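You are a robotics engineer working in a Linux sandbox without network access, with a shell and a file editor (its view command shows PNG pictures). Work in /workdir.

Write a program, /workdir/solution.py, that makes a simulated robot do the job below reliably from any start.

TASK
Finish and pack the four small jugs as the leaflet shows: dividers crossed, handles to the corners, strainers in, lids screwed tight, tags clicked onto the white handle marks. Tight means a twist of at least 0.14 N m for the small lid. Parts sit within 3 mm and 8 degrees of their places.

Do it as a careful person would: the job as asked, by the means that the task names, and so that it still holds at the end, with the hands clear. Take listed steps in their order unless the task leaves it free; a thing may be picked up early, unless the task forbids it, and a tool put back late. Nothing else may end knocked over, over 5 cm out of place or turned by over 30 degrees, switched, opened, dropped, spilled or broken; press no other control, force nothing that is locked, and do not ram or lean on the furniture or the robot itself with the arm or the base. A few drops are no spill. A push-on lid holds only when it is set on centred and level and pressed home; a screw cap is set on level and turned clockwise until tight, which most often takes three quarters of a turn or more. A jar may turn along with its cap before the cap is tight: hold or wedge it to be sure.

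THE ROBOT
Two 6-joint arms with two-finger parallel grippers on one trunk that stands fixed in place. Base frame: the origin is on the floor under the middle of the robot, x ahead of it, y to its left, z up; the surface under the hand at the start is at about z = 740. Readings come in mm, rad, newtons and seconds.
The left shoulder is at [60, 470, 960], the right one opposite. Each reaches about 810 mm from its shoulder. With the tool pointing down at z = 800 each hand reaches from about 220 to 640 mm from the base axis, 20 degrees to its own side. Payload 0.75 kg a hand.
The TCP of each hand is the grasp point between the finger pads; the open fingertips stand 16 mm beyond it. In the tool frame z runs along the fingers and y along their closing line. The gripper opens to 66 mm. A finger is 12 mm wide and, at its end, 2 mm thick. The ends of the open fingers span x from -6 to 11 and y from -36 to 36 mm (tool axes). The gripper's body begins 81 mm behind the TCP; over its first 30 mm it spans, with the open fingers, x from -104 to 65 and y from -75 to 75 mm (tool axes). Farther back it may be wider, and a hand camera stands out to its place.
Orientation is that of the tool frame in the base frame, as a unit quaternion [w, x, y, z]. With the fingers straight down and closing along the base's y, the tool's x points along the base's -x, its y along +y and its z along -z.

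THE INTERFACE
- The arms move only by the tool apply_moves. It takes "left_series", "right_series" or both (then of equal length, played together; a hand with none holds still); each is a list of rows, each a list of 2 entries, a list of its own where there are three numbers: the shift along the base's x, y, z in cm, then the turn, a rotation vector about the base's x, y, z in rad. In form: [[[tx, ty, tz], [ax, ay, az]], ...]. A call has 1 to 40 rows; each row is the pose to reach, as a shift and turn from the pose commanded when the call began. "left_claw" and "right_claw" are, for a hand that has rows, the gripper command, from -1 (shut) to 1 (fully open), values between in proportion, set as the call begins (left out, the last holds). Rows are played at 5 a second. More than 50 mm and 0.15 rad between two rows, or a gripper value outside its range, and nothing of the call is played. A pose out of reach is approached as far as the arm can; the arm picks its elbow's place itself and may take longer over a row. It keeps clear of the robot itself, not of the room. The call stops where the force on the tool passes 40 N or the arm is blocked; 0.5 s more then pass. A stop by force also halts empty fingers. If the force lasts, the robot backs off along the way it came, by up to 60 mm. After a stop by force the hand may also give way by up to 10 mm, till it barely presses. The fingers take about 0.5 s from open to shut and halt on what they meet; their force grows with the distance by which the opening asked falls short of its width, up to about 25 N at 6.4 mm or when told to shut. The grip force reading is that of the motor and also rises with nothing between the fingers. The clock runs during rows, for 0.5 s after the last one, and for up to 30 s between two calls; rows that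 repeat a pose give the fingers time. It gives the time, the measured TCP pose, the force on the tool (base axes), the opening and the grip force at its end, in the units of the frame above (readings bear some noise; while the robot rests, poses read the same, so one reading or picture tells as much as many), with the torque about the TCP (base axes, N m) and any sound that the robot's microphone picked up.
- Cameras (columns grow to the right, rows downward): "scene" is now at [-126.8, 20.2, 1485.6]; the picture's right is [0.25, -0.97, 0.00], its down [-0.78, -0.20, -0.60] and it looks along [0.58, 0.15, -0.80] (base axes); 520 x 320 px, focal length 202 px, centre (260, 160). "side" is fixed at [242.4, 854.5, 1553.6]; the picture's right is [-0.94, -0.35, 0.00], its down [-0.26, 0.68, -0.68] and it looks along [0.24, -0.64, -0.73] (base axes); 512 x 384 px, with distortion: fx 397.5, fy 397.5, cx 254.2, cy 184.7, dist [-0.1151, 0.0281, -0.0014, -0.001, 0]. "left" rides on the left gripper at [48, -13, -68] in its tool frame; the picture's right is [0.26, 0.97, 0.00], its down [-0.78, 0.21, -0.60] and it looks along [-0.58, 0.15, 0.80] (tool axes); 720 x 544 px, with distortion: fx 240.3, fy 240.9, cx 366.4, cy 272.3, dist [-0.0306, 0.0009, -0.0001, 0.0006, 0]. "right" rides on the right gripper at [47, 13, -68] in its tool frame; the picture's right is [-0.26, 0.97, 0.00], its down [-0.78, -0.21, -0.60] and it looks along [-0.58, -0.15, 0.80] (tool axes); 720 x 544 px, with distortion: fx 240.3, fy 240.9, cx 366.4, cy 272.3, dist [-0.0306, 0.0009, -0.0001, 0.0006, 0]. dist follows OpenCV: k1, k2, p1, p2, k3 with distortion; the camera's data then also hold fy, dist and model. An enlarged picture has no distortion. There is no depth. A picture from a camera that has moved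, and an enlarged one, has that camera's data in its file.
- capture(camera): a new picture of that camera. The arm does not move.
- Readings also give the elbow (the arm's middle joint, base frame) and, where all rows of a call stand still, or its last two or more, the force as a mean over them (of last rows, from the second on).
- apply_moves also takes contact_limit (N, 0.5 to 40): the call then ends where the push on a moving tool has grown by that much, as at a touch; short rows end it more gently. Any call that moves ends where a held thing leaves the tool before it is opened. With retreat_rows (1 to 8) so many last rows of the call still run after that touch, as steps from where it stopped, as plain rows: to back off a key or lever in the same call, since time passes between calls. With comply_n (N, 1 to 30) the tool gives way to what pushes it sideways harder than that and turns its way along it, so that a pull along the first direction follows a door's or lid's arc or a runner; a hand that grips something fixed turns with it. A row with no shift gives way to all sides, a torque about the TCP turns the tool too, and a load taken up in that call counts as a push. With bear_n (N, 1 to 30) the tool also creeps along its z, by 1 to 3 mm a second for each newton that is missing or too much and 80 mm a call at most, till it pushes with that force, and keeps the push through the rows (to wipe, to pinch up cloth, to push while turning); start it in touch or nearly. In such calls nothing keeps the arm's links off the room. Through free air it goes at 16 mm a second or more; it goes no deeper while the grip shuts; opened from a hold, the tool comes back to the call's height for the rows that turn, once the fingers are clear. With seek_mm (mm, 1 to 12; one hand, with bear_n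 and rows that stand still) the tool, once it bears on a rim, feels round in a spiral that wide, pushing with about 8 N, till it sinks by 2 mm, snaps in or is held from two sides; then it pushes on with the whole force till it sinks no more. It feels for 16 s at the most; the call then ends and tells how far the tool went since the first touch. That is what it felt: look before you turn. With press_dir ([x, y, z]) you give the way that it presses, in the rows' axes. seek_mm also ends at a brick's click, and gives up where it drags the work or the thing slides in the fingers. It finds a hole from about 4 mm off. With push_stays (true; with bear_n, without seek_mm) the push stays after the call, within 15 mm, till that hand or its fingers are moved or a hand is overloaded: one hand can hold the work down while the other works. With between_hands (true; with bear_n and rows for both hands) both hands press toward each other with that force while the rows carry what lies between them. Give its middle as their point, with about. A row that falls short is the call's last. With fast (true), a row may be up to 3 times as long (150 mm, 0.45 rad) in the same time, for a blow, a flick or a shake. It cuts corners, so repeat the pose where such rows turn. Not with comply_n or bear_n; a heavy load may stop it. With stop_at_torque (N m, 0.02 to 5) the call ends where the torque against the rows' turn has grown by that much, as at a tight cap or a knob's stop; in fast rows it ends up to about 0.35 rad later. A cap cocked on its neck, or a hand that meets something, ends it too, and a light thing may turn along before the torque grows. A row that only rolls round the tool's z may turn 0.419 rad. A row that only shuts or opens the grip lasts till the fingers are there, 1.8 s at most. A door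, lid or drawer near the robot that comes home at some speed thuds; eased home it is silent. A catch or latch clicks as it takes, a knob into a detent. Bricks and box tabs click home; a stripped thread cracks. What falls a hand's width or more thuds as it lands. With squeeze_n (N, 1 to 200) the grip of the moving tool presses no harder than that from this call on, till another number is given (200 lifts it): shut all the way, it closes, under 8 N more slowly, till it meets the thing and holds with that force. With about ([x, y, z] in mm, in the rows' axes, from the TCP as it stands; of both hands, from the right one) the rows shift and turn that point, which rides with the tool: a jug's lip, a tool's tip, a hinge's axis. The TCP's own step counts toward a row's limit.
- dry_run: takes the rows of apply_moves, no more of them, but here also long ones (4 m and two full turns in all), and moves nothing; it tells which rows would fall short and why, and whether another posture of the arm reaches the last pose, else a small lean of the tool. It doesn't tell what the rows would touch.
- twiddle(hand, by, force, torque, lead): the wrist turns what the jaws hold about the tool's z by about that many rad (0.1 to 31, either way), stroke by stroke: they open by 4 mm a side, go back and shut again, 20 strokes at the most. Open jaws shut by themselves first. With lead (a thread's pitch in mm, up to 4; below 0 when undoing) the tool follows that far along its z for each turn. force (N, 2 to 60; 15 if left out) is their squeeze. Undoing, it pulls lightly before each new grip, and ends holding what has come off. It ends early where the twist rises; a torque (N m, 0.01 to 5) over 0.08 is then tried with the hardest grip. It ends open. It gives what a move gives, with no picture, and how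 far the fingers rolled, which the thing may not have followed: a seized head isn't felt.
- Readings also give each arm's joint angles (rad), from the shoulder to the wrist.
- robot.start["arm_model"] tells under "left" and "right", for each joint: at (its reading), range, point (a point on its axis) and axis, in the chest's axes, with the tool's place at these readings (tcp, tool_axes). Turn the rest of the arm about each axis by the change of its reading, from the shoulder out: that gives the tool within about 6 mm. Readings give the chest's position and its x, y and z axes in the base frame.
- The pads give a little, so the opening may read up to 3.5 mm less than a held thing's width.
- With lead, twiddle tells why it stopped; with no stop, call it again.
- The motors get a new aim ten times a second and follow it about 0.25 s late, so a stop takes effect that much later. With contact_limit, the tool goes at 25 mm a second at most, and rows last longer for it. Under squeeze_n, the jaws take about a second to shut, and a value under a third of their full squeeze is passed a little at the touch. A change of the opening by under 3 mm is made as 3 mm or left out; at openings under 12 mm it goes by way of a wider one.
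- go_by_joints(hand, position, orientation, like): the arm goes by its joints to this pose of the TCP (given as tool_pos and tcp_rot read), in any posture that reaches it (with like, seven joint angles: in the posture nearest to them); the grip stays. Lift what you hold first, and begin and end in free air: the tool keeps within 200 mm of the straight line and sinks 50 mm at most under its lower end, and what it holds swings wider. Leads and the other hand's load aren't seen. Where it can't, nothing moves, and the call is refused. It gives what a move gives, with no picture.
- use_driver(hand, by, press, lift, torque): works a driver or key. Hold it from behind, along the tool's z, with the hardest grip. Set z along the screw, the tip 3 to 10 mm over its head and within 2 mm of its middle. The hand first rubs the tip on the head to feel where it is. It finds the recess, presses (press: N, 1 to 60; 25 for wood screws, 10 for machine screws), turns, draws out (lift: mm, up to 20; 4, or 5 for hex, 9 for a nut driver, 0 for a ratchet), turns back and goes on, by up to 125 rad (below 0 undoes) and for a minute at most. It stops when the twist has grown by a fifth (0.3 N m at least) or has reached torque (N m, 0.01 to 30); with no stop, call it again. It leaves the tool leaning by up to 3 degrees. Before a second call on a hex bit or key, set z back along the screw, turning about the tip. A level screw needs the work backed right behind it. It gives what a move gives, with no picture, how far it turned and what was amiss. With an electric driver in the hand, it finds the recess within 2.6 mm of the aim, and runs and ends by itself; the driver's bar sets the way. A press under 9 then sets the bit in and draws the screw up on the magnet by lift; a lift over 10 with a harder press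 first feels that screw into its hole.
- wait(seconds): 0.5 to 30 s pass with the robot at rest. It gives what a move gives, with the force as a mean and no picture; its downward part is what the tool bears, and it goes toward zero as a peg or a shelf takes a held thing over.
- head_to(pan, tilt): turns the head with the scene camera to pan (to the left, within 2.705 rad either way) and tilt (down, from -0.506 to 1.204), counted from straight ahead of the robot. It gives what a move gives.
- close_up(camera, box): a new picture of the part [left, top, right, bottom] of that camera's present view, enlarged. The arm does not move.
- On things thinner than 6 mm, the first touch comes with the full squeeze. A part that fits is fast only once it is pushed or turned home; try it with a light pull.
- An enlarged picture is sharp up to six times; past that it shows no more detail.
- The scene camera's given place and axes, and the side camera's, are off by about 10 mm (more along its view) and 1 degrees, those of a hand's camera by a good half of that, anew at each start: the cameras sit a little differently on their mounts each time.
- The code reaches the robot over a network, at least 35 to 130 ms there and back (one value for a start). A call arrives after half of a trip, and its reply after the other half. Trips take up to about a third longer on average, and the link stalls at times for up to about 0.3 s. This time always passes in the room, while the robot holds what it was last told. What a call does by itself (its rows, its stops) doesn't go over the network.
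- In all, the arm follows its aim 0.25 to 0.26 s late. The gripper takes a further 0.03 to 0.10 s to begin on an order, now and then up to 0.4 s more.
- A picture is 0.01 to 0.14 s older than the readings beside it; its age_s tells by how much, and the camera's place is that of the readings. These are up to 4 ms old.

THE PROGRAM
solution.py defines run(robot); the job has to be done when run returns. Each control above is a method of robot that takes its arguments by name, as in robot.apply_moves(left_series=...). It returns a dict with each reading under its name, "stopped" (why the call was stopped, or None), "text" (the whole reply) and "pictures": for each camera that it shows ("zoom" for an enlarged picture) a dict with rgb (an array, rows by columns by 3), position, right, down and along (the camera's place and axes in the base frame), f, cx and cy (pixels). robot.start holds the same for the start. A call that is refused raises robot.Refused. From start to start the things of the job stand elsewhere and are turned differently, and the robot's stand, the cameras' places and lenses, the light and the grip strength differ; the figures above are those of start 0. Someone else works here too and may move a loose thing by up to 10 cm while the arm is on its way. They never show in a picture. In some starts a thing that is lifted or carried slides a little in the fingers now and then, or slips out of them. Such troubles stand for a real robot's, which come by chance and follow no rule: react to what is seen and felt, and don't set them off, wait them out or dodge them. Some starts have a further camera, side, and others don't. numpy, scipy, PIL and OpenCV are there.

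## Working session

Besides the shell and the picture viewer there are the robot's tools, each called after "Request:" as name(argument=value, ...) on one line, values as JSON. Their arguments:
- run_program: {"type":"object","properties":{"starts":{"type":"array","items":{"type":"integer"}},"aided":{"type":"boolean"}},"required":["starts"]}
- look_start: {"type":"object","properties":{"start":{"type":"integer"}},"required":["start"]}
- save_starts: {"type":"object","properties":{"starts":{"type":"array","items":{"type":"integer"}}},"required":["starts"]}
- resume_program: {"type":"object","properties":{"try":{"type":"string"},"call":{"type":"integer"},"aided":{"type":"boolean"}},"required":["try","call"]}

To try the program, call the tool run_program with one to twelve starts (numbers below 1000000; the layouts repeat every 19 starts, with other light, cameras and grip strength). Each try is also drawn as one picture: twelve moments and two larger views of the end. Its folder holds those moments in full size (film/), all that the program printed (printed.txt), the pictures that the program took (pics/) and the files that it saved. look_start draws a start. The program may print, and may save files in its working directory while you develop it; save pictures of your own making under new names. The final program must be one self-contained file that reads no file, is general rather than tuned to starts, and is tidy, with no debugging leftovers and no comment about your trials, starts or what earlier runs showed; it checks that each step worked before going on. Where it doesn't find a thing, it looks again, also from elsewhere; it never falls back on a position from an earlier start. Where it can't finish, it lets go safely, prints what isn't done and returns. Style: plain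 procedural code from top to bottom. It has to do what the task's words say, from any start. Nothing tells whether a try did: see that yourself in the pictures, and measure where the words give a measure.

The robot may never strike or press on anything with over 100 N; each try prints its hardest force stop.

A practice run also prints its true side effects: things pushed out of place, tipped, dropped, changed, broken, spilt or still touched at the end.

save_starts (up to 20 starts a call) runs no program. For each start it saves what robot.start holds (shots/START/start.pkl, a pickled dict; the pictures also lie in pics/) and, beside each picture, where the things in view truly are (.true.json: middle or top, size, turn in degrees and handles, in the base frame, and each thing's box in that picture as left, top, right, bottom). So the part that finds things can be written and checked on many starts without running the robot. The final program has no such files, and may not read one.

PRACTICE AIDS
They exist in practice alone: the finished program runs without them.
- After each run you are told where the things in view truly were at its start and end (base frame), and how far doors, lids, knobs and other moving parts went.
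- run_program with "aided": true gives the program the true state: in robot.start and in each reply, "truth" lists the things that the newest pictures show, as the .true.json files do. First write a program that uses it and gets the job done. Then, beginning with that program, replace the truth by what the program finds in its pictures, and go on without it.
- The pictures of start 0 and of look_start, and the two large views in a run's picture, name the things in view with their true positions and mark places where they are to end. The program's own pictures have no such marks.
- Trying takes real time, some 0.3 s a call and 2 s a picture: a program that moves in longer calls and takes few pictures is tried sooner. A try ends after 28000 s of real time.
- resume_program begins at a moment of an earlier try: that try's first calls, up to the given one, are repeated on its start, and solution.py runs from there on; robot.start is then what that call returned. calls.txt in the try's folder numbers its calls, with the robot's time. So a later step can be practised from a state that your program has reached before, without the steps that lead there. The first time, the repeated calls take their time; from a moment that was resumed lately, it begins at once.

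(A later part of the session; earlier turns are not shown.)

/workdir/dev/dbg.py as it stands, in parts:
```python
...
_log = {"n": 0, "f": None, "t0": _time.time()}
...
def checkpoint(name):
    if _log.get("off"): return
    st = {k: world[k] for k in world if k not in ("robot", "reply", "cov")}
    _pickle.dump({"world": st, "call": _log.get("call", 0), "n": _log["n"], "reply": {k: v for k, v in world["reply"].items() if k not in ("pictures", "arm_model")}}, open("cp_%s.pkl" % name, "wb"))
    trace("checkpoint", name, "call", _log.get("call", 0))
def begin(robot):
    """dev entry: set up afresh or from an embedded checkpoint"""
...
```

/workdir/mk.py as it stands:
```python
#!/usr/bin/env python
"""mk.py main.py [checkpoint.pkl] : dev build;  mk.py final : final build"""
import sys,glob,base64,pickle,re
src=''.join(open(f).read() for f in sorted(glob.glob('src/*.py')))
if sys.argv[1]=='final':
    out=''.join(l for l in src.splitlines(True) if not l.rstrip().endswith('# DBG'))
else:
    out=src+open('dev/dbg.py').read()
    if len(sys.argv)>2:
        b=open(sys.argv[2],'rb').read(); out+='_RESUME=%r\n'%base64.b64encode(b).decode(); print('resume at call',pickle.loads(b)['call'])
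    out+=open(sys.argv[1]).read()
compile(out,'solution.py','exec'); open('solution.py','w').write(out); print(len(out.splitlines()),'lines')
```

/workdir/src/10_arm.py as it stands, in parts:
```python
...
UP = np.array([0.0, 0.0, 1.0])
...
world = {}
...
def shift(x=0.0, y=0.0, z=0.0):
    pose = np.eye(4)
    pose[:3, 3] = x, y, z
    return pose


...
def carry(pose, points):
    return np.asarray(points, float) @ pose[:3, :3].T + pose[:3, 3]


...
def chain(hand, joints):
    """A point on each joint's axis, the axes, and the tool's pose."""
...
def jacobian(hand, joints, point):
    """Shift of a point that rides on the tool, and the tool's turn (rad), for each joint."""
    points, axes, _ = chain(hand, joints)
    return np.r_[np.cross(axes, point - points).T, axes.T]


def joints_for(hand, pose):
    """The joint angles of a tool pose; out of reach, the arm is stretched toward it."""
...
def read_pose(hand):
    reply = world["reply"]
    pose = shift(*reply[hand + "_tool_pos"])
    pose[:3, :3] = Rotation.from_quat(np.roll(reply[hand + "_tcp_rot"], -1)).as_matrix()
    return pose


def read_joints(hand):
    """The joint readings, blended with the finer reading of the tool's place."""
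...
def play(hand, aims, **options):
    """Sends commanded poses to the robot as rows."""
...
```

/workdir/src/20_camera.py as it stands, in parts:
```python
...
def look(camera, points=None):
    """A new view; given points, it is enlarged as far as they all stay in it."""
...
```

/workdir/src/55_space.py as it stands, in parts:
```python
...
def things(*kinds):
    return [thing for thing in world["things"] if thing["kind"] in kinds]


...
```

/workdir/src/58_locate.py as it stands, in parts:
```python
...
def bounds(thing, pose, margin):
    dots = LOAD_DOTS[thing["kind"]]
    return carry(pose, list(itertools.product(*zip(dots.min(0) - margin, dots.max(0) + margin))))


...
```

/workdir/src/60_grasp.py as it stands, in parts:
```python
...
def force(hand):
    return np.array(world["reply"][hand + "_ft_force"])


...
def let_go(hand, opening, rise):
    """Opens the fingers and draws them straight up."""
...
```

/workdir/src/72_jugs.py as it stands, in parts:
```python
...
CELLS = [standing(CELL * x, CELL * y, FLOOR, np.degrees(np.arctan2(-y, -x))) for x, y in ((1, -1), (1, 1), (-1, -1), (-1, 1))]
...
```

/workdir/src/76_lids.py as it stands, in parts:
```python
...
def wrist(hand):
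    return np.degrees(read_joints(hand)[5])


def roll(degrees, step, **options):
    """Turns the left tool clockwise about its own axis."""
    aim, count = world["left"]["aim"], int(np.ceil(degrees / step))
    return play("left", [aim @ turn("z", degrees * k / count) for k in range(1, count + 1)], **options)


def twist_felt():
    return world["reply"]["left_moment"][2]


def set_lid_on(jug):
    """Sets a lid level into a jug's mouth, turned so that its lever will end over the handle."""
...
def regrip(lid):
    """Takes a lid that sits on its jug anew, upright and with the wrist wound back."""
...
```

```bash
cd /workdir && cat src/76_lids.py; cat dev/dbg.py dev/e13.py dev/e12.py dev/off.py lt.sh lg2.sh sv.py
```

```text
# ---------------------------------------------------------------- lids

THREAD_START, THREAD_TURN = 163.0, 296.0    # the lid's height as its thread takes, and the turn from there
TIGHT = 0.25                                # N m over the twist of the free thread


def wrist(hand):
    return np.degrees(read_joints(hand)[5])


def roll(degrees, step, **options):
    """Turns the left tool clockwise about its own axis."""
    aim, count = world["left"]["aim"], int(np.ceil(degrees / step))
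    return play("left", [aim @ turn("z", degrees * k / count) for k in range(1, count + 1)], **options)


def twist_felt():
    return world["reply"]["left_moment"][2]


def set_lid_on(jug):
    """Sets a lid level into a jug's mouth, turned so that its lever will end over the handle."""
    def posed(z):
        return jug["pose"] @ standing(0, 0, z, THREAD_TURN)

    def upright_and_wound_back(grasp):
        wound = np.degrees(joints_for("left", posed(THREAD_START) @ grasp)[5])
        return np.inf if tilt_of(grasp) > 1 else max(0, wound + 130) / 120

    lid, _ = fetch("lid", lambda: [posed(THREAD_START + 8)], 20, upright_and_wound_back)
    for _ in range(4):
        hover("left", lambda: posed(RIM + 18), jug)
        foot = lid["grasp"][:3, 3]
        settle("left", holding("left", posed(RIM + 7)), 0.8, foot)
        left = lower("left", holding("left", posed(THREAD_START)), foot, 6, 5)
        trace("LEFT", float(left), between(posed(THREAD_START), lid["pose"]))  # DBG
        if left < 4:
            return lid
        go("left", above("left", tool("left"), 10), 5)
    raise Trouble("a lid does not go into its jug")


def regrip(lid):
    """Takes a lid that sits on its jug anew, upright and with the wrist wound back."""
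    let_go("left", 66, 24)
    poses = [lid["pose"] @ grasp for grasp, _ in grasps("lid") if tilt_of(grasp) < 1]
    pose = min(poses, key=lambda pose: wrapped(np.degrees(joints_for("left", pose)[5]) - 15))
    follow("left", arc("left", tool("left"), above("left", pose, 22)))
    settle("left", shift(z=17) @ pose, 1.0)
    lower("left", pose)
    if not shut_on("left", lid, inverse(lid["pose"]) @ pose):
        raise Trouble("a lid is not in the hand")


def tighten(lid):
    """Screws the held lid down under a light push till the twist stays high."""
    turned_by, free, firm = 0.0, [], 0
    sits_true = np.hypot(*lid["grasp"][:2, 3]) < 2 and tilt_of(lid["grasp"]) < 2
    pushing = False
    for _ in range(70):
        if wrist("left") > 165 or not sits_true:
            regrip(lid)
            sits_true, pushing = True, False
        if not pushing:
            play("left", [shift(z=-4) @ world["left"]["aim"]])
            pushing = True
        before, ahead = wrist("left"), THREAD_TURN - 25 - turned_by
        if ahead > 4:
            pushing = not roll(min(60, ahead, 168 - before), 8, stop_at_torque=0.35)
            free.append(twist_felt())
        else:
            roll(2.0 if twist_felt() > np.median(free) + 0.1 else 4.0, 2.0)
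        turned_by += wrist("left") - before
        trace("TURN", float(turned_by), "twist", float(twist_felt()), "Fz", float(force("left")[2]), lid["pose"][:3, 3])  # DBG
        firm = firm + 1 if twist_felt() > np.median(free) + TIGHT else 0
        if firm == 2:
            play("left", [world["left"]["aim"] @ turn("z", -2.5)])
            return
    raise Trouble("a lid does not get tight")


def screw_lid(jug):
    lid = set_lid_on(jug)
    tighten(lid)
    let_go("left", 66, 55)
    lid["on"] = jug
    spot("left", jug)
    lid["pose"] = standing(*carry(jug["pose"], (0, 0, THREAD_START - 3)), yaw_of(lid["pose"]))
    spot("left", lid)
    trace("RESULT", between(jug["pose"], lid["pose"]), "jug", jug["pose"][:3, 3], float(yaw_of(jug["pose"])))  # DBG


import pickle as _pickle, time as _time
_log = {"n": 0, "f": None, "t0": _time.time()}
def _fmt(a):
    if isinstance(a, np.ndarray): return np.array2string(a, precision=2, suppress_small=True, max_line_width=250).replace("\n", "")
    if isinstance(a, float): return "%.2f" % a
    return str(a)
def trace(*a):
    if _log.get("off"):
        if _log["off"] == "print": print(*map(_fmt, a))
        return
    if _log["f"] is None: _log["f"] = open("log.txt", "w")
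    r = world["reply"]
    if a[0] == "play":
        h = a[1]; _log["calls"] = _log.get("calls", 0) + 1
        extra = [l for l in r["text"].split("\n") if not l.startswith(("t:", "left", "right", "chest", "head"))]
        a = a + ("at", tool(h)[:3, 3], "lag", between(world[h]["aim"], read_pose(h)), "F", r[h + "_ft_force"], "M", r[h + "_moment"], "gap", gap(h), r[h + "_gripper_force"], extra or "")
    _log["f"].write("%.1f " % r.get("t", -1) + " ".join(map(_fmt, a)) + "\n"); _log["f"].flush()
def keep(view):
    if _log.get("off"): return
    _log["n"] += 1; view["n"] = _log["n"]
    st = {k: world[k] for k in world if k not in ("robot", "reply", "cov")}
    _pickle.dump({"view": dict(view, rgb=cv2.imencode(".png", view["rgb"])[1]), "world": st, "reply": {k: v for k, v in world["reply"].items() if k not in ("pictures", "arm_model")}}, open("v%03d.pkl" % _log["n"], "wb"))
    trace("view", _log["n"], view["camera"])
import faulthandler as _fh
_LIMIT = 2700
def _watch():
    if _log.get("off"): return
    if _time.time() - _log["t0"] > _LIMIT: raise SystemExit("watchdog: total time")
    _fh.dump_traceback_later(240, exit=True)
class _Counted:
    """counts calls, keeps truth"""
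    def __init__(s, robot): s._r = robot; s.start = robot.start; s.Refused = robot.Refused
    def __getattr__(s, name):
        f = getattr(s._r, name)
        def call(**kw):
            _watch(); r = f(**kw); _log["call"] = _log.get("call", 0) + 1
            if r.get("truth"): _log["truth"] = r["truth"]
            _log["last"] = r
            return r
        return call
def checkpoint(name):
    if _log.get("off"): return
    st = {k: world[k] for k in world if k not in ("robot", "reply", "cov")}
    _pickle.dump({"world": st, "call": _log.get("call", 0), "n": _log["n"], "reply": {k: v for k, v in world["reply"].items() if k not in ("pictures", "arm_model")}}, open("cp_%s.pkl" % name, "wb"))
    trace("checkpoint", name, "call", _log.get("call", 0))
def begin(robot):
    """dev entry: set up afresh or from an embedded checkpoint"""
    _watch(); robot = _Counted(robot)
    if _RESUME is None:
        set_up(robot); return None
    import base64
    d = _pickle.loads(base64.b64decode(_RESUME)); world.clear(); world.update(d["world"]); world.update(robot=robot, reply=d["reply"])
    _log["call"] = d["call"]; _log["n"] = d["n"]
    return d
_RESUME = None
def packed():
    c=things('carton')[0]
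    return [min(things('jug'),key=lambda j:np.linalg.norm((j['pose']-c['pose']@cell)[:3,3])) for cell in CELLS]
def run(robot):
    begin(robot)
    try:
        for k in (2,3): put_strainer(packed()[k])
        checkpoint('str')
        for k in (1,2,3,0):
            screw_lid(packed()[k]); checkpoint('lid%d'%k)
    except Trouble as e: print('TROUBLE',e)
def packed():
    c=things('carton')[0]
    return [min(things('jug'),key=lambda j:np.linalg.norm((j['pose']-c['pose']@cell)[:3,3])) for cell in CELLS]
def tr(name,near):
    T=[t for t in _log['truth'] if t['name']==name] if isinstance(_log['truth'],list) else [t for t in _log['truth']['things'] if t['name']==name]
    if not T: return None
    t=min(T,key=lambda t:np.linalg.norm(np.array(t['centre'][:2])-near)); return [t[k] for k in t if k not in ('name','box','size')]
def run(robot):
    begin(robot); h='left'
    jug=packed()[1]; lid=world[h]['held']
    def roll(n,step,see=True):
        A=world[h]['aim']; play(h,[A@turn('z',step*(k+1)) for k in range(n)])
        out='%.1f Mz %.2f Fz %.1f'%(np.degrees(read_joints(h)[5])+144,world['reply']['left_moment'][2],force(h)[2]),(lid['pose']-jug['pose'])[:3,3].round(1),[l for l in world['reply']['text'].split('\n') if not l.startswith(("t:", "left", "right", "chest", "head"))] or ''
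        if see: look(h,bounds(lid,lid['pose'],10)); out+=(tr('small jug',(552,262)),tr('small lid',(540,247)))
        print(*out)
    play(h,[shift(-1.5,0.5,-1)@world[h]['aim']]*2)
    for k in range(7):
        roll(3,10,k%3==0)
    for k in range(22):
        roll(2,2.5,k%2==0)
    let_go(h,66,45); spot(h,jug); spot(h,lid)
# offline access to the sources
import glob,pickle,sys,os
os.environ.setdefault('OMP_NUM_THREADS','1'); os.environ.setdefault('OPENBLAS_NUM_THREADS','1')
exec(compile(''.join(open(f).read() for f in sorted(glob.glob('/workdir/src/*.py')))+open('/workdir/dev/dbg.py').read(),'all','exec'))
_log['off']='print'
np.set_printoptions(suppress=True,linewidth=200,precision=2)
class FakeRobot: pass
def fake(start):
    r=FakeRobot(); r.start=pickle.load(open(f'/workdir/shots/{start%19}/start.pkl','rb')); set_up(r)
def old(f):
    p=pickle.load(open(f,'rb')); world['reply']=p['state']
    cam=min(HANDS,key=lambda h:np.linalg.norm(p['position']-p['state'][h+'_tool_pos']))
    return view_of(cam,p)
def loadv(run,n):
    d=pickle.load(open(f'{run}/v{n:03d}.pkl','rb')); world.update(d['world']); world['reply']=d['reply']
    v=d['view']; v['rgb']=cv2.imdecode(v['rgb'],1); return v
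#!/bin/bash
./lg2.sh $1 "${2:-.}" 'fit|search|servo|route|play|view|match|hold|found' ${3:-130} | awk '/TURN/{printf "%d:%s/%d ", $3,$5,$7; next}{print}'
#!/bin/bash
sed -n "/${2:-.}/,${5:-\$}p" runs/$1/log.txt | grep -v -E "^[0-9.]+ (${3:-fit|search|servo|route}) " | sed 's/  */ /g; s/\[ /[/g; s/ \]/]/g; s/np.float64//g' | sed -E 's/ lag \[[^]]*\]//; s/play left //; s/\{\} at //' | cut -c1-${4:-230}
# sv.py run n n n ... : views with outlines -> /tmp/m.png
exec(open('/workdir/dev/off.py').read()); exec(open('/workdir/dev/shape.py').read())
_log['off']=True
run=sys.argv[1]; ims=[]; sc=float(os.environ.get('SC',.6)); raw=os.environ.get('RAW')
for n in sys.argv[2:]:
    v=loadv('runs/'+run,int(n)); im=v['rgb'].copy() if raw else show(v); cv2.putText(im,n,(5,25),0,.8,(255,255,0),2); ims.append(im)
tile(ims,int(os.environ.get('C',3)),sc=sc)
```

```bash
cd /workdir && ./lt.sh 028_start0 'checkpoint str' 200 | head -80; ls runs/028_start0 | grep -v '^v[0-9]' ; ls runs
```

```text
635.0 checkpoint str call 464
635.0 PLAN lid [314. -50. 740.] 2.62
635.0 PICK left lid 2.62 [0. -0. 33.4] lean 0.00 yaw -0.00
665.7 LEFT 0.50 [0.43 -0.12 0.52 -0.39 -0.42 0.55]
59:0.02/0 120:0.04/0 180:0.04/0 240:0.02/-3 270:0.04/-4 274:0.03/-5 278:0.05/-3 282:0.05/-1 286:0.01/-3 291:0.03/0 294:0.01/-4 298:0.04/-2 302:0.04/0 306:0.02/0 310:0.06/-2 314:0.04/-4 318:-0.01/0 322:0.03/0 326:0.09/-3 330:-0.01/10 334:-0.01/12 338:0.03/11 342:0.06/11 345:0.07/10 349:0.10/11 353:0.20/7 355:0.17/7 357:0.20/8 358:0.25/5 361:0.23/6 363:0.27/8 365:0.22/2 366:0.29/3 368:0.27/2 371:0.26/10 372:0.31/6 374:0.36/3 743.4 RESULT [-7.48 -2.29 160.52 0. 0. -77.24] jug [537.3 245.03 746.43] -135.88
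743.4 checkpoint lid1 call 546
743.4 PLAN lid [314. 40. 740.] inf
748.6 PICK right lid 2.85 [-0.1 -0.12 33.86] lean 16.00 yaw -130.00
753.9 PICK right lid 2.70 [-0.15 0. 33.86] lean 16.00 yaw 180.00
782.6 PICK left lid 0.90 [-0. 0. 33.4] lean 0.00 yaw 180.00
810.0 LEFT 0.48 [0.43 0.37 0.59 -0.19 -0.27 0.17]
59:0.05/4 119:0.04/9 179:0.07/3 189:0.04/10 249:0.04/12 271:-0.01/8 274:0.00/12 278:0.02/6 283:0.03/8 287:0.02/6 291:0.03/8 295:0.05/6 299:-0.02/7 303:0.01/7 307:-0.01/7 311:0.01/7 315:0.02/5 319:0.05/8 323:0.06/2 327:0.00/6 331:0.01/6 335:0.02/7 339:-0.01/4 343:0.06/3 347:0.07/10 351:0.17/4 353:0.16/4 354:0.26/3 356:0.19/3 358:0.23/4 360:0.28/4 362:0.25/5 364:0.30/4 366:0.30/3 872.5 RESULT [-0.45 0.68 159.57 0. 0. -57.62] jug [434.65 142.43 746.86] 35.09
872.5 checkpoint lid2 call 640
872.5 PLAN lid [314. -138. 740.] inf
877.6 PICK right lid 0.00 [-0. 0. 33.4] lean 0.00 yaw 180.00
911.5 PICK left lid 0.24 [0. -0. 33.4] lean 0.00 yaw -0.00
948.2 LEFT -0.33 [0.14 -0.26 -0.22 -0.1 -0.22 0.01]
59:-0.02/11 120:-0.02/7 181:0.01/3 240:0.03/3 270:0.04/5 274:0.07/5 278:0.02/5 282:0.08/5 286:0.07/4 290:0.06/4 294:0.06/5 298:0.03/4 302:0.07/4 305:0.06/4 310:0.03/4 313:0.07/5 318:0.02/4 321:0.04/8 325:0.09/7 329:0.04/5 334:-0.02/7 337:0.00/7 341:0.06/7 345:0.07/12 349:0.14/6 351:0.09/5 354:0.12/11 356:0.20/7 358:0.21/7 360:0.23/11 362:0.20/7 364:0.29/10 366:0.22/9 368:0.24/10 370:0.25/9 372:0.23/9 374:0.20/10 376:0.21/11 378:0.24/11 380:0.33/10 382:0.32/8 1025.2 RESULT [-7.34 -11.44 159.46 0. 0. -84.62] jug [430.33 245.63 746.52] -45.98
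1025.2 checkpoint lid3 call 753
1025.2 PLAN lid [312. -276. 740.] inf
1029.5 PICK right lid 0.00 [-0. 0. 33.4] lean 0.00 yaw 180.00
calls.txt
cp_lid1.pkl
cp_lid2.pkl
cp_lid3.pkl
cp_str.pkl
film
film.png
log.txt
pics
printed.txt
solution.py
002_start0
003_start0
004_start0
005_start3
005_start6
005_start8
006_start10
006_start5
007_start10
007_start11
007_start12
007_start13
008_start0
008_start6
009_start0
010_start0
011_start0
012_start0
012_start10
013_start0
014_start0
015_start10
016_start0
017_start10
018_start0
019_start0
020_start0
021_start0
022_start0
023_start0
024_start0
025_start0
026_start0
027_start0
028_start0
```

View /workdir/start0/pics/000_scene.png

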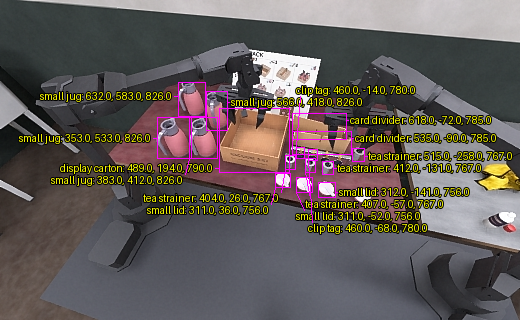

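```bash
cd /workdir && cat runs/028_start0/printed.txt | head -40; for r in 024 025 026; do echo == $r; cat runs/${r}_start0/printed.txt | cut -c1-260 | head -45; done
```

```text
TROUBLE the left hand could not take a lid
== 024
== 025
-52.6 cmd -52.0 Mz 0.00 Fz 13.7 [  2.6   0.4 161.2] 
37.8 cmd 38.0 Mz 0.02 Fz 8.5 [  1.1  -0.8 160.3] 
124.2 cmd 128.0 Mz 0.58 Fz 8.3 [  1.    0.4 158.2] 
125.9 cmd 130.6 Mz 0.72 Fz 15.2 [  0.9   0.4 158.1] 
127.6 cmd 133.1 Mz 0.84 Fz 11.6 [  0.9   0.6 158. ] 
130.2 cmd 135.6 Mz 0.81 Fz 9.8 [  1.    0.7 158.1] 
137.4 cmd 138.1 Mz 0.04 Fz 10.5 [  0.9   0.8 158.1] 
139.2 cmd 140.6 Mz 0.16 Fz 14.8 [  1.1   0.5 158. ] 
140.7 cmd 143.1 Mz 0.33 Fz 8.6 [  1.    0.5 157.9] 
142.1 cmd 145.6 Mz 0.48 Fz 12.8 [  1.1   0.5 157.9] 
143.7 cmd 148.1 Mz 0.62 Fz 11.1 [  1.    0.5 157.9] 
jug [ 1.8  1.1 -0.   0.   0.  -7.5]
145.8 cmd 150.6 Mz 0.66 Fz 10.6 [ -0.6  -0.5 157.9] 
148.5 cmd 153.1 Mz 0.60 Fz 12.9 [ -0.6  -0.4 157.8] 
152.2 cmd 155.6 Mz 0.44 Fz 11.8 [ -0.6  -0.5 157.5] 
157.2 cmd 158.1 Mz 0.04 Fz 12.9 [ -0.6  -0.7 157.5] 
jug [ 0.1  0.1  0.   0.   0.  -5.6]
159.7 cmd 160.6 Mz 0.06 Fz 14.9 [ -0.3  -1.3 157.6] 
161.7 cmd 163.1 Mz 0.10 Fz 11.0 [ -0.3  -1.4 157.6] 
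163.2 cmd 165.6 Mz 0.30 Fz 9.7 [ -0.3  -1.4 157.5] 
164.7 cmd 168.1 Mz 0.43 Fz 8.3 [ -0.6  -1.  157.5] 
jug [ 0.1 -0.7  0.1  0.   0.   0.2]
165.1 cmd 165.6 Mz -0.02 Fz 11.5 [ -0.7  -0.4 157.4] 
163.4 cmd 163.1 Mz -0.14 Fz 13.4 [ -0.   -1.2 157.5] 
161.5 cmd 160.6 Mz -0.17 Fz 8.4 [ -0.3  -1.7 157.5] 
159.0 cmd 158.1 Mz -0.20 Fz 7.4 [ -0.4  -2.8 157.5] 
156.7 cmd 155.6 Mz -0.19 Fz 8.2 [ -0.7  -3.4 157.5] 
153.9 cmd 153.1 Mz -0.24 Fz 8.3 [ -0.7  -3.5 157.4] 
151.8 cmd 150.6 Mz -0.26 Fz 10.9 [ -0.5  -3.6 157.5] 
149.4 cmd 148.1 Mz -0.25 Fz 11.0 [ -0.5  -3.6 157.5] 
147.0 cmd 145.6 Mz -0.25 Fz 11.6 [ -0.2  -3.6 157.4] 
143.2 cmd 143.1 Mz -0.06 Fz 7.9 [ -0.3  -3.7 157.6] 
== 026
30.6 Mz 0.01 Fz 13.3 [  1.8   0.5 162.4]  [[555.0, 261.0, 830.0], -137.0, 0, [744.0, 916.0]] [[540.0, 241.0, 924.0], 91.0, 0, [908.0, 940.0]]
61.2 Mz 0.02 Fz 11.4 [  1.4   0.5 162. ] 
91.3 Mz -0.01 Fz 9.4 [  1.7   0.4 161.5] 
121.9 Mz 0.02 Fz 5.7 [  1.8   0.7 161.2]  [[555.0, 262.0, 830.0], -137.0, 0, [744.0, 916.0]] [[533.0, 248.0, 923.0], 0.0, 0, [907.0, 939.0]]
152.0 Mz 0.03 Fz 3.8 [1.700e+00 1.000e-01 1.608e+02] 
182.2 Mz 0.03 Fz 2.5 [  0.4  -0.4 160.5] 
211.6 Mz 0.02 Fz 3.5 [-5.000e-01 -1.000e-01  1.603e+02]  [[554.0, 261.0, 830.0], -139.0, 0, [744.0, 917.0]] [[538.0, 255.0, 922.0], -90.0, 1, [906.0, 938.0]]
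216.9 Mz 0.06 Fz 4.6 [ -1.   -0.2 160.3]  [[554.0, 260.0, 830.0], -139.0, 1, [744.0, 917.0]] [[538.0, 255.0, 922.0], -95.0, 1, [906.0, 938.0]]
221.7 Mz 0.04 Fz 3.9 [ -1.   -0.4 160.3] 
226.7 Mz 0.07 Fz 4.5 [ -1.2  -0.6 160.2]  [[554.0, 260.0, 830.0], -139.0, 1, [744.0, 917.0]] [[539.0, 254.0, 922.0], -105.0, 1, [905.0, 938.0]]
231.4 Mz 0.03 Fz 8.4 [ -1.2  -0.6 160.2] 
236.4 Mz -0.02 Fz 7.6 [ -1.2  -0.5 160.1]  [[554.0, 260.0, 830.0], -139.0, 1, [744.0, 917.0]] [[540.0, 254.0, 922.0], -115.0, 1, [905.0, 938.0]]
241.3 Mz 0.05 Fz 5.6 [ -1.3  -0.3 160.1] 
246.3 Mz 0.06 Fz 3.6 [ -1.3  -0.3 160.1]  [[554.0, 260.0, 830.0], -139.0, 1, [744.0, 917.0]] [[541.0, 254.0, 922.0], -125.0, 1, [905.0, 938.0]]
251.3 Mz 0.05 Fz 3.8 [-1.100e+00 -1.000e-01  1.599e+02] 
256.2 Mz 0.03 Fz 8.7 [ -0.9   0.2 159.6]  [[554.0, 260.0, 830.0], -139.0, 1, [744.0, 917.0]] [[543.0, 253.0, 922.0], -135.0, 1, [905.0, 938.0]]
261.5 Mz 0.05 Fz 2.9 [ -0.5   0.4 159.6] 
266.5 Mz 0.07 Fz 2.3 [ -0.4   0.4 159.4]  [[554.0, 260.0, 830.0], -139.0, 1, [744.0, 917.0]] [[544.0, 252.0, 921.0], -145.0, 1, [905.0, 938.0]]
271.3 Mz 0.05 Fz 5.8 [ -0.4   0.4 159.4] 
276.2 Mz 0.04 Fz 3.3 [ -0.2   0.3 159.1]  [[554.0, 260.0, 830.0], -139.0, 0, [744.0, 917.0]] [[545.0, 251.0, 921.0], -155.0, 1, [905.0, 937.0]]
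280.8 Mz 0.09 Fz 1.5 [ -0.3   0.3 159. ] 
285.5 Mz 0.07 Fz 10.1 [-5.000e-01  1.000e-01  1.589e+02]  [[554.0, 260.0, 830.0], -140.0, 0, [744.0, 916.0]] [[545.0, 249.0, 921.0], -164.0, 0, [905.0, 937.0]]
290.1 Mz 0.19 Fz 7.0 [-5.000e-01  1.000e-01  1.589e+02] 
296.1 Mz 0.00 Fz 7.6 [ -0.5   0.  158.8]  [[553.0, 260.0, 830.0], -140.0, 0, [744.0, 916.0]] [[545.0, 248.0, 921.0], -175.0, 0, [905.0, 937.0]]
299.7 Mz 0.21 Fz 9.7 [-4.000e-01 -1.000e-01  1.585e+02] 
303.2 Mz 0.46 Fz 8.8 [-4.000e-01 -1.000e-01  1.584e+02]  [[553.0, 260.0, 830.0], -140.0, 0, [744.0, 916.0]] [[545.0, 247.0, 921.0], 178.0, 0, [905.0, 937.0]]
308.2 Mz 0.55 Fz 5.3 [ -0.6   1.1 158.4] 
312.8 Mz 0.55 Fz 11.3 [  1.    1.4 158.4]  [[556.0, 260.0, 830.0], -147.0, 0, [744.0, 916.0]] [[546.0, 247.0, 921.0], 169.0, 0, [905.0, 937.0]]
315.4 Mz 0.64 Fz 7.2 [  0.5   1.9 158.4] 
```

```bash
cd /workdir && cat > /tmp/k.py <<'E'
exec(open('/workdir/dev/off.py').read())
_log['off']=True
rows=[]
for run in ('016_start0','022_start0','025_start0','026_start0','028_start0','024_start0'):
    for f in sorted(glob.glob(f'runs/{run}/v*.pkl')):
        d=pickle.load(open(f,'rb')); world.update(d['world']); world['reply']=d['reply']
        h='left'; q=read_joints(h); c=joints_for(h,world[h]['aim'])
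        J=jacobian(h,q,read_pose(h)[:3,3]); W=np.r_[np.array(d['reply'][h+'_ft_force'])*1e-3,d['reply'][h+'_moment']]
        tau=J.T@W
        pts,axes,pose=chain(h,q); out=np.cross(axes[1],UP)
        load=9.81e-3*((0.83*pts[2]+0.57*pts[3]+0.6*carry(pose,(-15,0,-90)))-2*pts[1])@out
        rows.append(np.r_[np.degrees(q-c),tau,load])
R=np.unique(np.array(rows).round(4),axis=0); print(len(R))
for j in range(6):
    A=np.c_[R[:,j],np.ones(len(R)),R[:,12]]; k=np.linalg.lstsq(A,R[:,6+j],rcond=None)[0]
    print(j,'Nm/deg',k.round(3),'res',(R[:,6+j]-A@k).std().round(3),'range',R[:,j].min().round(2),R[:,j].max().round(2),R[:,6+j].min().round(2),R[:,6+j].max().round(2))
E
timeout 200 python /tmp/k.py
```

```text
130
0 Nm/deg [ 0.14 -0.12  0.02] res 0.336 range -0.48 0.74 -0.68 1.4
1 Nm/deg [ 0.5   0.55 -0.24] res 1.624 range -1.13 5.92 -6.49 3.4
2 Nm/deg [ 0.34 -0.06 -0.03] res 1.474 range -7.31 1.98 -5.18 2.86
3 Nm/deg [ 0.02 -0.07  0.01] res 0.145 range -1.26 1.62 -0.63 0.63
4 Nm/deg [ 0.01 -0.53  0.04] res 1.232 range -1.32 5.47 -3.94 3.03
5 Nm/deg [ 0.09 -0.03  0.  ] res 0.06 range -4.38 1.12 -0.62 0.06
```

```bash
cd /workdir && cat >> /tmp/k.py <<'E'
ok=(np.abs(R[:,2])<1.6)&(np.abs(R[:,4])<0.8)
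print(ok.sum())
for j in range(6):
    S=R[ok]; A=np.c_[S[:,j],np.ones(len(S)),S[:,12]]; k=np.linalg.lstsq(A,S[:,6+j],rcond=None)[0]
    print(j,'Nm/deg',k.round(3),'res',(S[:,6+j]-A@k).std().round(3),'range',S[:,j].min().round(2),S[:,j].max().round(2),S[:,6+j].min().round(2),S[:,6+j].max().round(2))
print(R[ok][::8].round(2))
E
timeout 200 python /tmp/k.py | tail -22; grep -n "play" runs/028_start0/log.txt | sed -n '30,34p' | cut -c1-250
```

```text
0 Nm/deg [ 0.14 -0.12  0.02] res 0.336 range -0.48 0.74 -0.68 1.4
1 Nm/deg [ 0.5   0.55 -0.24] res 1.624 range -1.13 5.92 -6.49 3.4
2 Nm/deg [ 0.34 -0.06 -0.03] res 1.474 range -7.31 1.98 -5.18 2.86
3 Nm/deg [ 0.02 -0.07  0.01] res 0.145 range -1.26 1.62 -0.63 0.63
4 Nm/deg [ 0.01 -0.53  0.04] res 1.232 range -1.32 5.47 -3.94 3.03
5 Nm/deg [ 0.09 -0.03  0.  ] res 0.06 range -4.38 1.12 -0.62 0.06
72
0 Nm/deg [ 0.1  -0.13  0.02] res 0.299 range -0.48 0.74 -0.56 1.4
1 Nm/deg [ 1.   -0.03 -0.07] res 1.013 range -0.7 2.1 -2.76 3.24
2 Nm/deg [ 1.8   1.14 -0.2 ] res 1.042 range -1.38 1.27 -3.92 2.86
3 Nm/deg [-0.01 -0.14  0.02] res 0.119 range -1.26 1.32 -0.29 0.38
4 Nm/deg [-0.89  0.02 -0.01] res 0.95 range -0.63 0.79 -3.56 2.59
5 Nm/deg [-0.  0. -0.] res 0.024 range -0.83 1.12 -0.07 0.06
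[[-0.48 -0.57 -0.04  1.01  0.29 -0.69  0.02 -1.15 -0.93  0.03  0.03  0.05  5.96]
 [-0.3   1.23 -0.54  0.9   0.74 -0.66 -0.48  1.09  0.12 -0.15 -0.45  0.    7.68]
 [-0.03  0.67 -0.74 -0.15  0.38 -0.22 -0.56  1.88  2.27 -0.09  1.19 -0.01  7.82]
 [ 0.14 -0.   -0.92 -0.51  0.73  0.31  0.26 -1.33 -1.16  0.14 -0.07 -0.02  6.26]
 [ 0.23 -0.53 -0.34 -0.56  0.27  0.39 -0.21 -2.58 -2.28 -0.28 -0.33 -0.03  5.84]
 [ 0.26  0.44  0.93 -0.35 -0.31  0.31 -0.01  1.76  1.39  0.01  0.05  0.    5.7 ]
 [ 0.36  0.51 -0.55 -0.96  0.17  0.1   0.09  0.25 -0.63  0.05 -0.65  0.    1.78]
 [ 0.41  0.62 -0.51 -0.99  0.62  0.16 -0.23  0.44  0.42 -0.21 -0.32  0.01  1.77]
 [ 0.6   0.41 -0.59 -1.06  0.68  0.65 -0.12  0.35  0.72 -0.07 -0.04  0.04  1.63]]
84:555.6 play left 2 {} at [427.54 137.24 978.06] lag [ 0.98 -0.69 -9.47  0.78  2.65  0.07] F [8.8, -7.2, 1.8] M [0.06, 0.18, 0.01] gap 40.90 25.00 
87:556.9 play left 3 {} at [426.94 138.19 967.96] lag [ 0.23 -0.31 -9.63  0.75  2.82  0.03] F [9.6, -8.4, 0.6] M [0.1, 0.18, -0.01] gap 40.90 24.50 
89:558.2 play left 4 {} at [427.42 137.83 960.33] lag [-0.4   0.22  1.78 -0.31  1.5  -0.1 ] F [-2.9, 1.6, 1.1] M [-0.13, -0.08, -0.02] gap 40.90 24.70 
91:559.4 play left 3 {} at [427.98 137.36 952.09] lag [ 0.02  0.5   3.31 -0.26  1.35  0.1 ] F [1.5, -0.7, 3.1] M [0.12, 0.14, -0.01] gap 40.90 24.80 
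93:560.6 play left 3 {} at [427.61 137.79 942.82] lag [-0.28  1.15  3.95 -0.34  1.26  0.36] F [0.5, -0.8, 1.7] M [0.11, 0.15, -0.03] gap 40.90 24.50 
```

```bash
cd /workdir && cat > dev/common.py <<'E'
def packed():
    c=things('carton')[0]
    return [min(things('jug'),key=lambda j:np.linalg.norm((j['pose']-c['pose']@cell)[:3,3])) for cell in CELLS]
def tr(name,near):
    if 'truth' not in _log: return None
    T=[t for t in _log['truth'] if t['name']==name] if isinstance(_log['truth'],list) else [t for t in _log['truth']['things'] if t['name']==name]
    if not T: return None
    t=min(T,key=lambda t:np.linalg.norm(np.array(t['centre'][:2])-near[:2])); return [t[k] for k in t if k not in ('name','box','size')]
def said():
    return [l for l in world['reply']['text'].split('\n') if not l.startswith(("t:", "left", "right", "chest", "head"))] or ''
E
sed -i "s|out=src+open('dev/dbg.py').read()|out=src+open('dev/dbg.py').read()+open('dev/common.py').read()|" mk.py
sed -i 's/THREAD_START, THREAD_TURN = 163.0, 296.0 /THREAD_START, THREAD_TURN = 163.0, 360.0 /' src/76_lids.py
cat > dev/e14.py <<'E'
def run(robot):
    begin(robot); h='left'
    jug=packed()[1]; lid=set_lid_on(jug)
    checkpoint('on')
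    def show(t,see=True):
        out='%.1f w %.0f Mz %.2f F'%(t,wrist(h),twist_felt()),force(h),(lid['pose']-jug['pose'])[:3,3].round(1),said()
        if see: look(h,bounds(lid,lid['pose'],10)); out+=(tr('small jug',jug['pose'][:3,3])[:3],tr('small lid',jug['pose'][:3,3])[:3])
        print(*out)
    t=0; show(t)
    play(h,[shift(z=-4)@world[h]['aim']])
    for k in range(3):
        b=wrist(h); roll(min(60,168-b),8); t+=wrist(h)-b; show(t,k==2)
    regrip(lid); show(t)
    play(h,[shift(z=-4)@world[h]['aim']])
    for k in range(3):
        b=wrist(h); roll((325-t)/(3-k),8); t+=wrist(h)-b; show(t)
    world['t']=t; world['lid']=lid; world['jug']=jug
    checkpoint('325')
    for k in range(14):
        b=wrist(h); roll(3,3); t+=wrist(h)-b; show(t)
    let_go(h,66,55); show(t)
E
python mk.py dev/e14.py runs/028_start0/cp_str.pkl
```

```text
resume at call 464
1830 lines
```

Request:
resume_program(try="028_start0", call=464, aided=true)

```text
start 0: the program crashed; ended at 694 s after 37 calls; force stops 0; side effects: fin lid is still touched; fin jug does not stay where it was left; picture: runs/029_start0/film.png
truly, at the start (base frame, mm): display carton middle [489.0, 194.0, 790.0], turned -90.0 degrees; card divider middle [535.0, -90.0, 785.0], turned -90.0 degrees; card divider middle [618.0, -72.0, 785.0], turned -99.0 degrees; small jug middle [383.0, 412.0, 826.0], turned -2.0 degrees; tea strainer middle [404.0, 26.0, 767.0], turned -86.0 degrees; small jug middle [353.0, 533.0, 826.0], turned -5.0 degrees; tea strainer middle [407.0, -57.0, 767.0], turned -103.0 degrees; small jug middle [566.0, 418.0, 826.0], turned 19.0 degrees; tea strainer middle [412.0, -131.0, 767.0], turned -92.0 degrees; small jug middle [632.0, 583.0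, 826.0], turned -9.0 degrees; tea strainer middle [515.0, -258.0, 767.0], turned -88.0 degrees; small lid middle [311.0, 36.0, 756.0], turned 38.0 degrees; clip tag middle [460.0, -14.0, 780.0], turned -90.0 degrees; small lid middle [311.0, -52.0, 756.0], turned 32.0 degrees; clip tag middle [460.0, -68.0, 780.0], turned -90.0 degrees; small lid middle [312.0, -141.0, 756.0], turned 43.0 degrees
truly, at the end (base frame, mm): display carton middle [485.0, 193.0, 790.0], turned -90.0 degrees; card divider middle [486.0, 192.0, 789.0], turned -90.0 degrees; card divider middle [486.0, 191.0, 789.0], turned -10.0 degrees; small jug middle [551.0, 121.0, 830.0], turned 136.0 degrees; tea strainer middle [537.0, 136.0, 876.0], turned -158.0 degrees; small jug middle [416.0, 127.0, 830.0], turned 45.0 degrees; tea strainer middle [531.0, 228.0, 880.0], turned -139.0 degrees; small jug middle [542.0, 248.0, 835.0], turned -101.0 degrees; tea strainer middle [431.0, 141.0, 876.0], turned -18.0 degrees; small jug middle [416.0, 262.0, 830.0], turned -45.0 degrees; tea strainer middle [432.0, 248.0, 876.0], turned -46.0 degrees; small lid middle [293.0, 95.0, 756.0], turned 40.0 degrees; clip tag middle [460.0, -14.0, 780.0], turned -90.0 degrees; small lid middle [530.0, 224.0, 927.0], turned 125.0 degrees; clip tag middle [460.0, -68.0, 780.0], turned -90.0 degrees; small lid middle [312.0, -141.0, 756.0], turned 43.0 degrees
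0.0 w -67 Mz 0.02 F [-2.6  1.1  5. ] [ -0.4  -0.  163.3]  [[552.0, 262.0, 830.0], -135.0, 0] [[543.0, 252.0, 924.0], -135.0, 0]
59.7 w -7 Mz 0.01 F [ 3.  -0.4  9.4] [  2.    1.6 162.3] 
120.3 w 53 Mz 0.07 F [-8.8  4.   2.2] [  1.5   2.8 162.1] 
179.5 w 112 Mz 0.06 F [0.9 0.5 5.2] [ -2.7   0.4 160.6]  [[552.0, 262.0, 830.0], -138.0, 0] [[532.0, 243.0, 922.0], 45.0, 0]
Traceback (most recent call last):
  File "solution.py", line 1822, in run
    regrip(lid); show(t)
    ~~~~~~^^^^^
  File "solution.py", line 1703, in regrip
    raise Trouble("a lid is not in the hand")
<run_path>.Trouble: a lid is not in the hand
```

```bash
cd /workdir && ./lg2.sh 029_start0 'checkpoint on' 'fit|search|route' 220 | tail -32; ls runs/029_start0/film
```

```text
668.4 checkpoint on call 485
668.4 view 120 left
669.3 1 [536.84 244.63 940.26] F [6.4, -2.0, 12.1] M [0.03, 0.2, -0.03] gap 57.70 25.20 
671.4 8 [538.45 247.95 939.29] F [3.0, -0.4, 9.4] M [0.7, -0.1, 0.01] gap 58.00 25.50 
673.6 8 [539.52 250.44 939.02] F [-8.8, 4.0, 2.2] M [0.2, -0.66, 0.07] gap 58.00 25.40 
675.7 8 [537.26 247.35 937.46] F [0.9, 0.5, 5.2] M [0.17, 0.05, 0.06] gap 58.00 25.40 
675.7 view 121 left
677.7 4 {'left_claw': (1.0)} at [536.99 247.03 936.74] F [0.6, -0.5, 2.5] M [0.07, 0.13, 0.01] gap 66.00 0.10 
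679.3 5 [537.93 246.38 965.86] F [-13.4, 4.7, -3.3] M [-0.01, -0.2, 0.05] gap 66.00 0.10 
684.5 23 [543.52 241.81 953.47] F [11.2, -5.6, 2.7] M [-0.14, -0.04, -0.09] gap 66.00 0.10 
687.4 12 [531.06 245.41 955.89] F [1.4, -0.5, 0.1] M [-0.03, -0.13, -0.02] gap 66.00 0.10 
688.6 3 [534.03 246.27 951.94] F [-9.0, 3.4, -1.8] M [0.03, -0.17, -0.02] gap 66.00 0.10 
688.6 servo miss [-0. -0.97 5.64 -0.27 -0.2 -0.35] asked [0.48 0.8 -1.73 -0.92 1.04 0.34] got [0.51 1.03 -1.06 -0.76 0.43 0.02] way [1. 1. -1. -1. 1. 1.]
689.5 2 [534.81 245.91 955.31] F [-10.8, 3.5, -1.8] M [-0.03, -0.21, 0.03] gap 66.00 0.00 
689.5 servo miss [-0.55 -0.32 0.71 -0.22 -0.04 -0.21] asked [0. 0. -0.78 -0.18 0.68 0.25] got [0. 0.12 -0.86 -0.01 0.67 0.02] way [0.97 1. -1. -1. 1. 1.]
690.7 3 [536.96 245.13 950.63] F [6.1, -2.3, 10.8] M [0.11, -0.23, -0.01] gap 65.80 0.10 
690.7 servo miss [-2.61 0.16 -5.32 0.34 0.64 0.24] asked [0. 0. 1.91 -0.26 -2.04 0.34] got [0.14 -0.21 1.26 -0.3 -1.99 0.7] way [1. -1. 1. -1. -1. 1.]
691.8 3 [535.54 244.86 949.94] F [2.0, -1.6, 14.4] M [-0.02, -0.59, 0.02] gap 66.00 0.00 
691.8 servo miss [-1.18 0.44 -9.17 0.61 1.48 -0.01] asked [-0.12 0. 1.88 0.04 -1.35 -0.36] got [-0.14 -1.07 2.01 0.13 -1.82 -0.4] way [-1. -1. 1. 1. -1. -1.]
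692.6 1 [535.69 244.78 949.96] F [-0.8, -0.7, 9.0] M [0.07, -0.59, 0.0] gap 66.00 0.10 
694.4 4 {'left_claw': (-1.0)} at [540.92 252.59 956.61] F [3.3, -0.2, 12.8] M [-0.05, -0.12, 0.07] gap 0.00 17.30 
00_494s.png
01_521s.png
02_521s.png
03_549s.png
04_578s.png
05_578s.png
06_610s.png
07_610s.png
08_642s.png
09_678s.png
10_678s.png
11_694s.png
```

View /workdir/runs/029_start0/film.png

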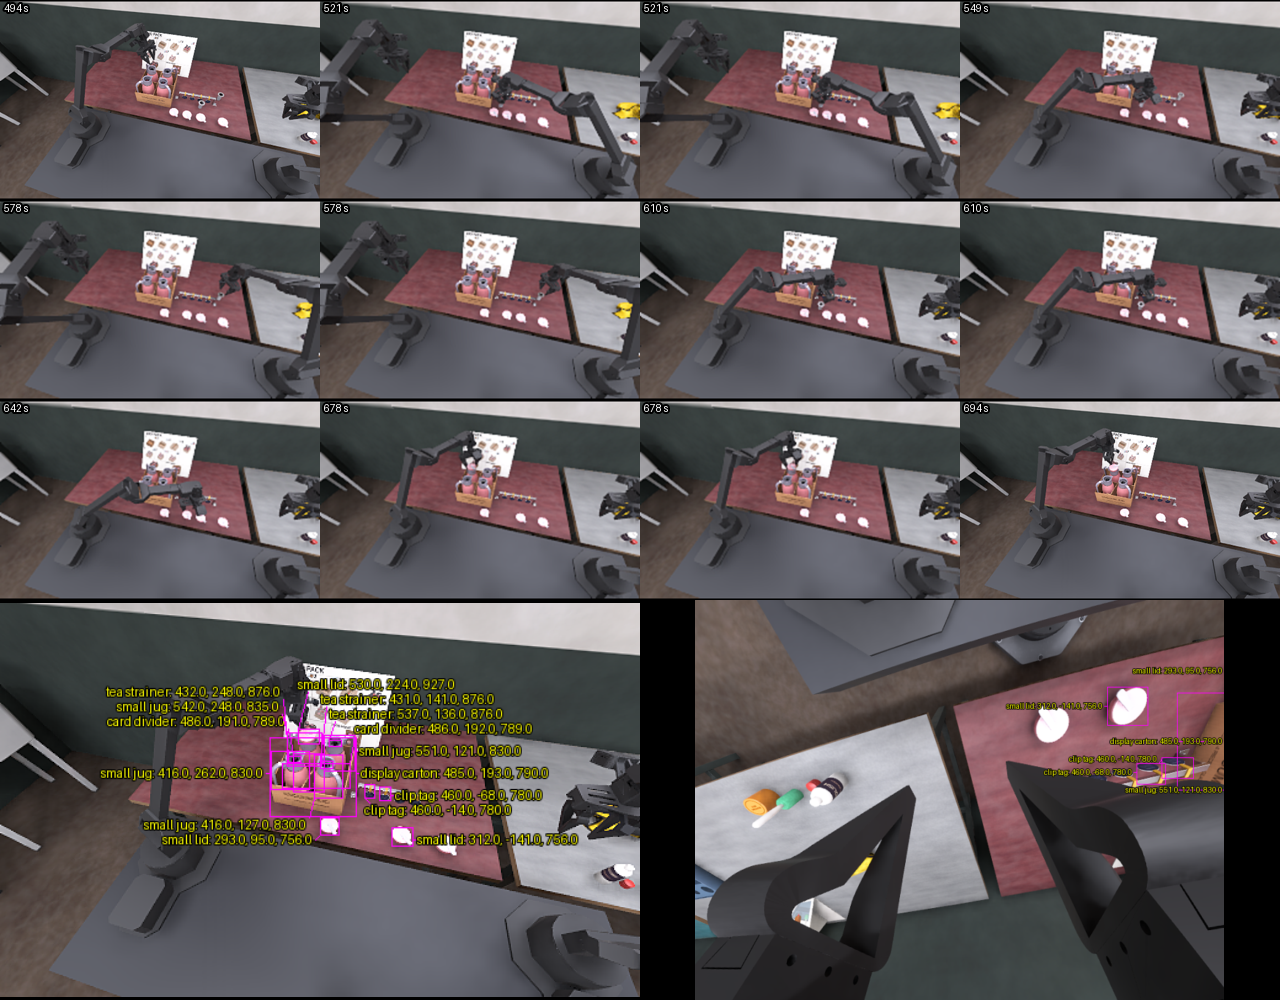

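```bash
cd /workdir && cat > /tmp/c.py <<'E'
import json,glob,numpy as np
for s in range(19):
    T={}
    for f in glob.glob(f'shots/{s}/pics/*.true.json')+glob.glob(f'shots/{s}/*.true.json'):
        d=json.load(open(f)); d=d if isinstance(d,list) else d.get('things',[])
        for t in d: T[(t['name'],tuple(t['centre']))]=t
    c=[t for t in T.values() if 'carton' in t['name']]
    if not c: print(s,'-'); continue
    c=np.array(c[0]['centre'][:2]); fr=c+(53.8,-53.8)
    near=[(t['name'].split()[-1],[int(v) for v in t['centre'][:2]]) for t in T.values() if 'carton' not in t['name'] and t['centre'][1]>c[1]-150 and t['centre'][1]<c[1]+260]
    print(s,c,'far right at %.0f'%np.linalg.norm(fr-(60,470)),near)
E
python /tmp/c.py
```

```text
0 [489. 194.] far right at 585 [('jug', [383, 412]), ('jug', [566, 418])]
1 [470. 215.] far right at 557 [('jug', [379, 427]), ('jug', [560, 432])]
2 [505. 190.] far right at 600 [('jug', [359, 419]), ('strainer', [315, 152]), ('jug', [577, 440])]
3 [460. 210.] far right at 552 [('jug', [370, 423]), ('jug', [589, 409])]
4 [473. 220.] far right at 557 [('jug', [338, 416]), ('jug', [528, 442])]
5 -
6 [460. 210.] far right at 552 [('jug', [354, 442]), ('jug', [548, 437])]
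7 [441. 216.] far right at 533 [('jug', [386, 448]), ('jug', [561, 418])]
8 [460. 210.] far right at 552 [('jug', [354, 425]), ('jug', [557, 422])]
9 [459. 212.] far right at 550 [('jug', [349, 410]), ('jug', [583, 444])]
10 -
11 -
12 -
13 -
14 [490. 212.] far right at 576 [('jug', [339, 415]), ('jug', [526, 414])]
15 [460. 210.] far right at 552 [('jug', [351, 426]), ('jug', [618, 423])]
16 [470. 224.] far right at 552 [('jug', [355, 426]), ('jug', [521, 454])]
17 [460. 210.] far right at 552 [('jug', [349, 405]), ('jug', [561, 447])]
18 [500. 217.] far right at 581 [('jug', [342, 422]), ('strainer', [334, 133]), ('jug', [604, 430])]
```

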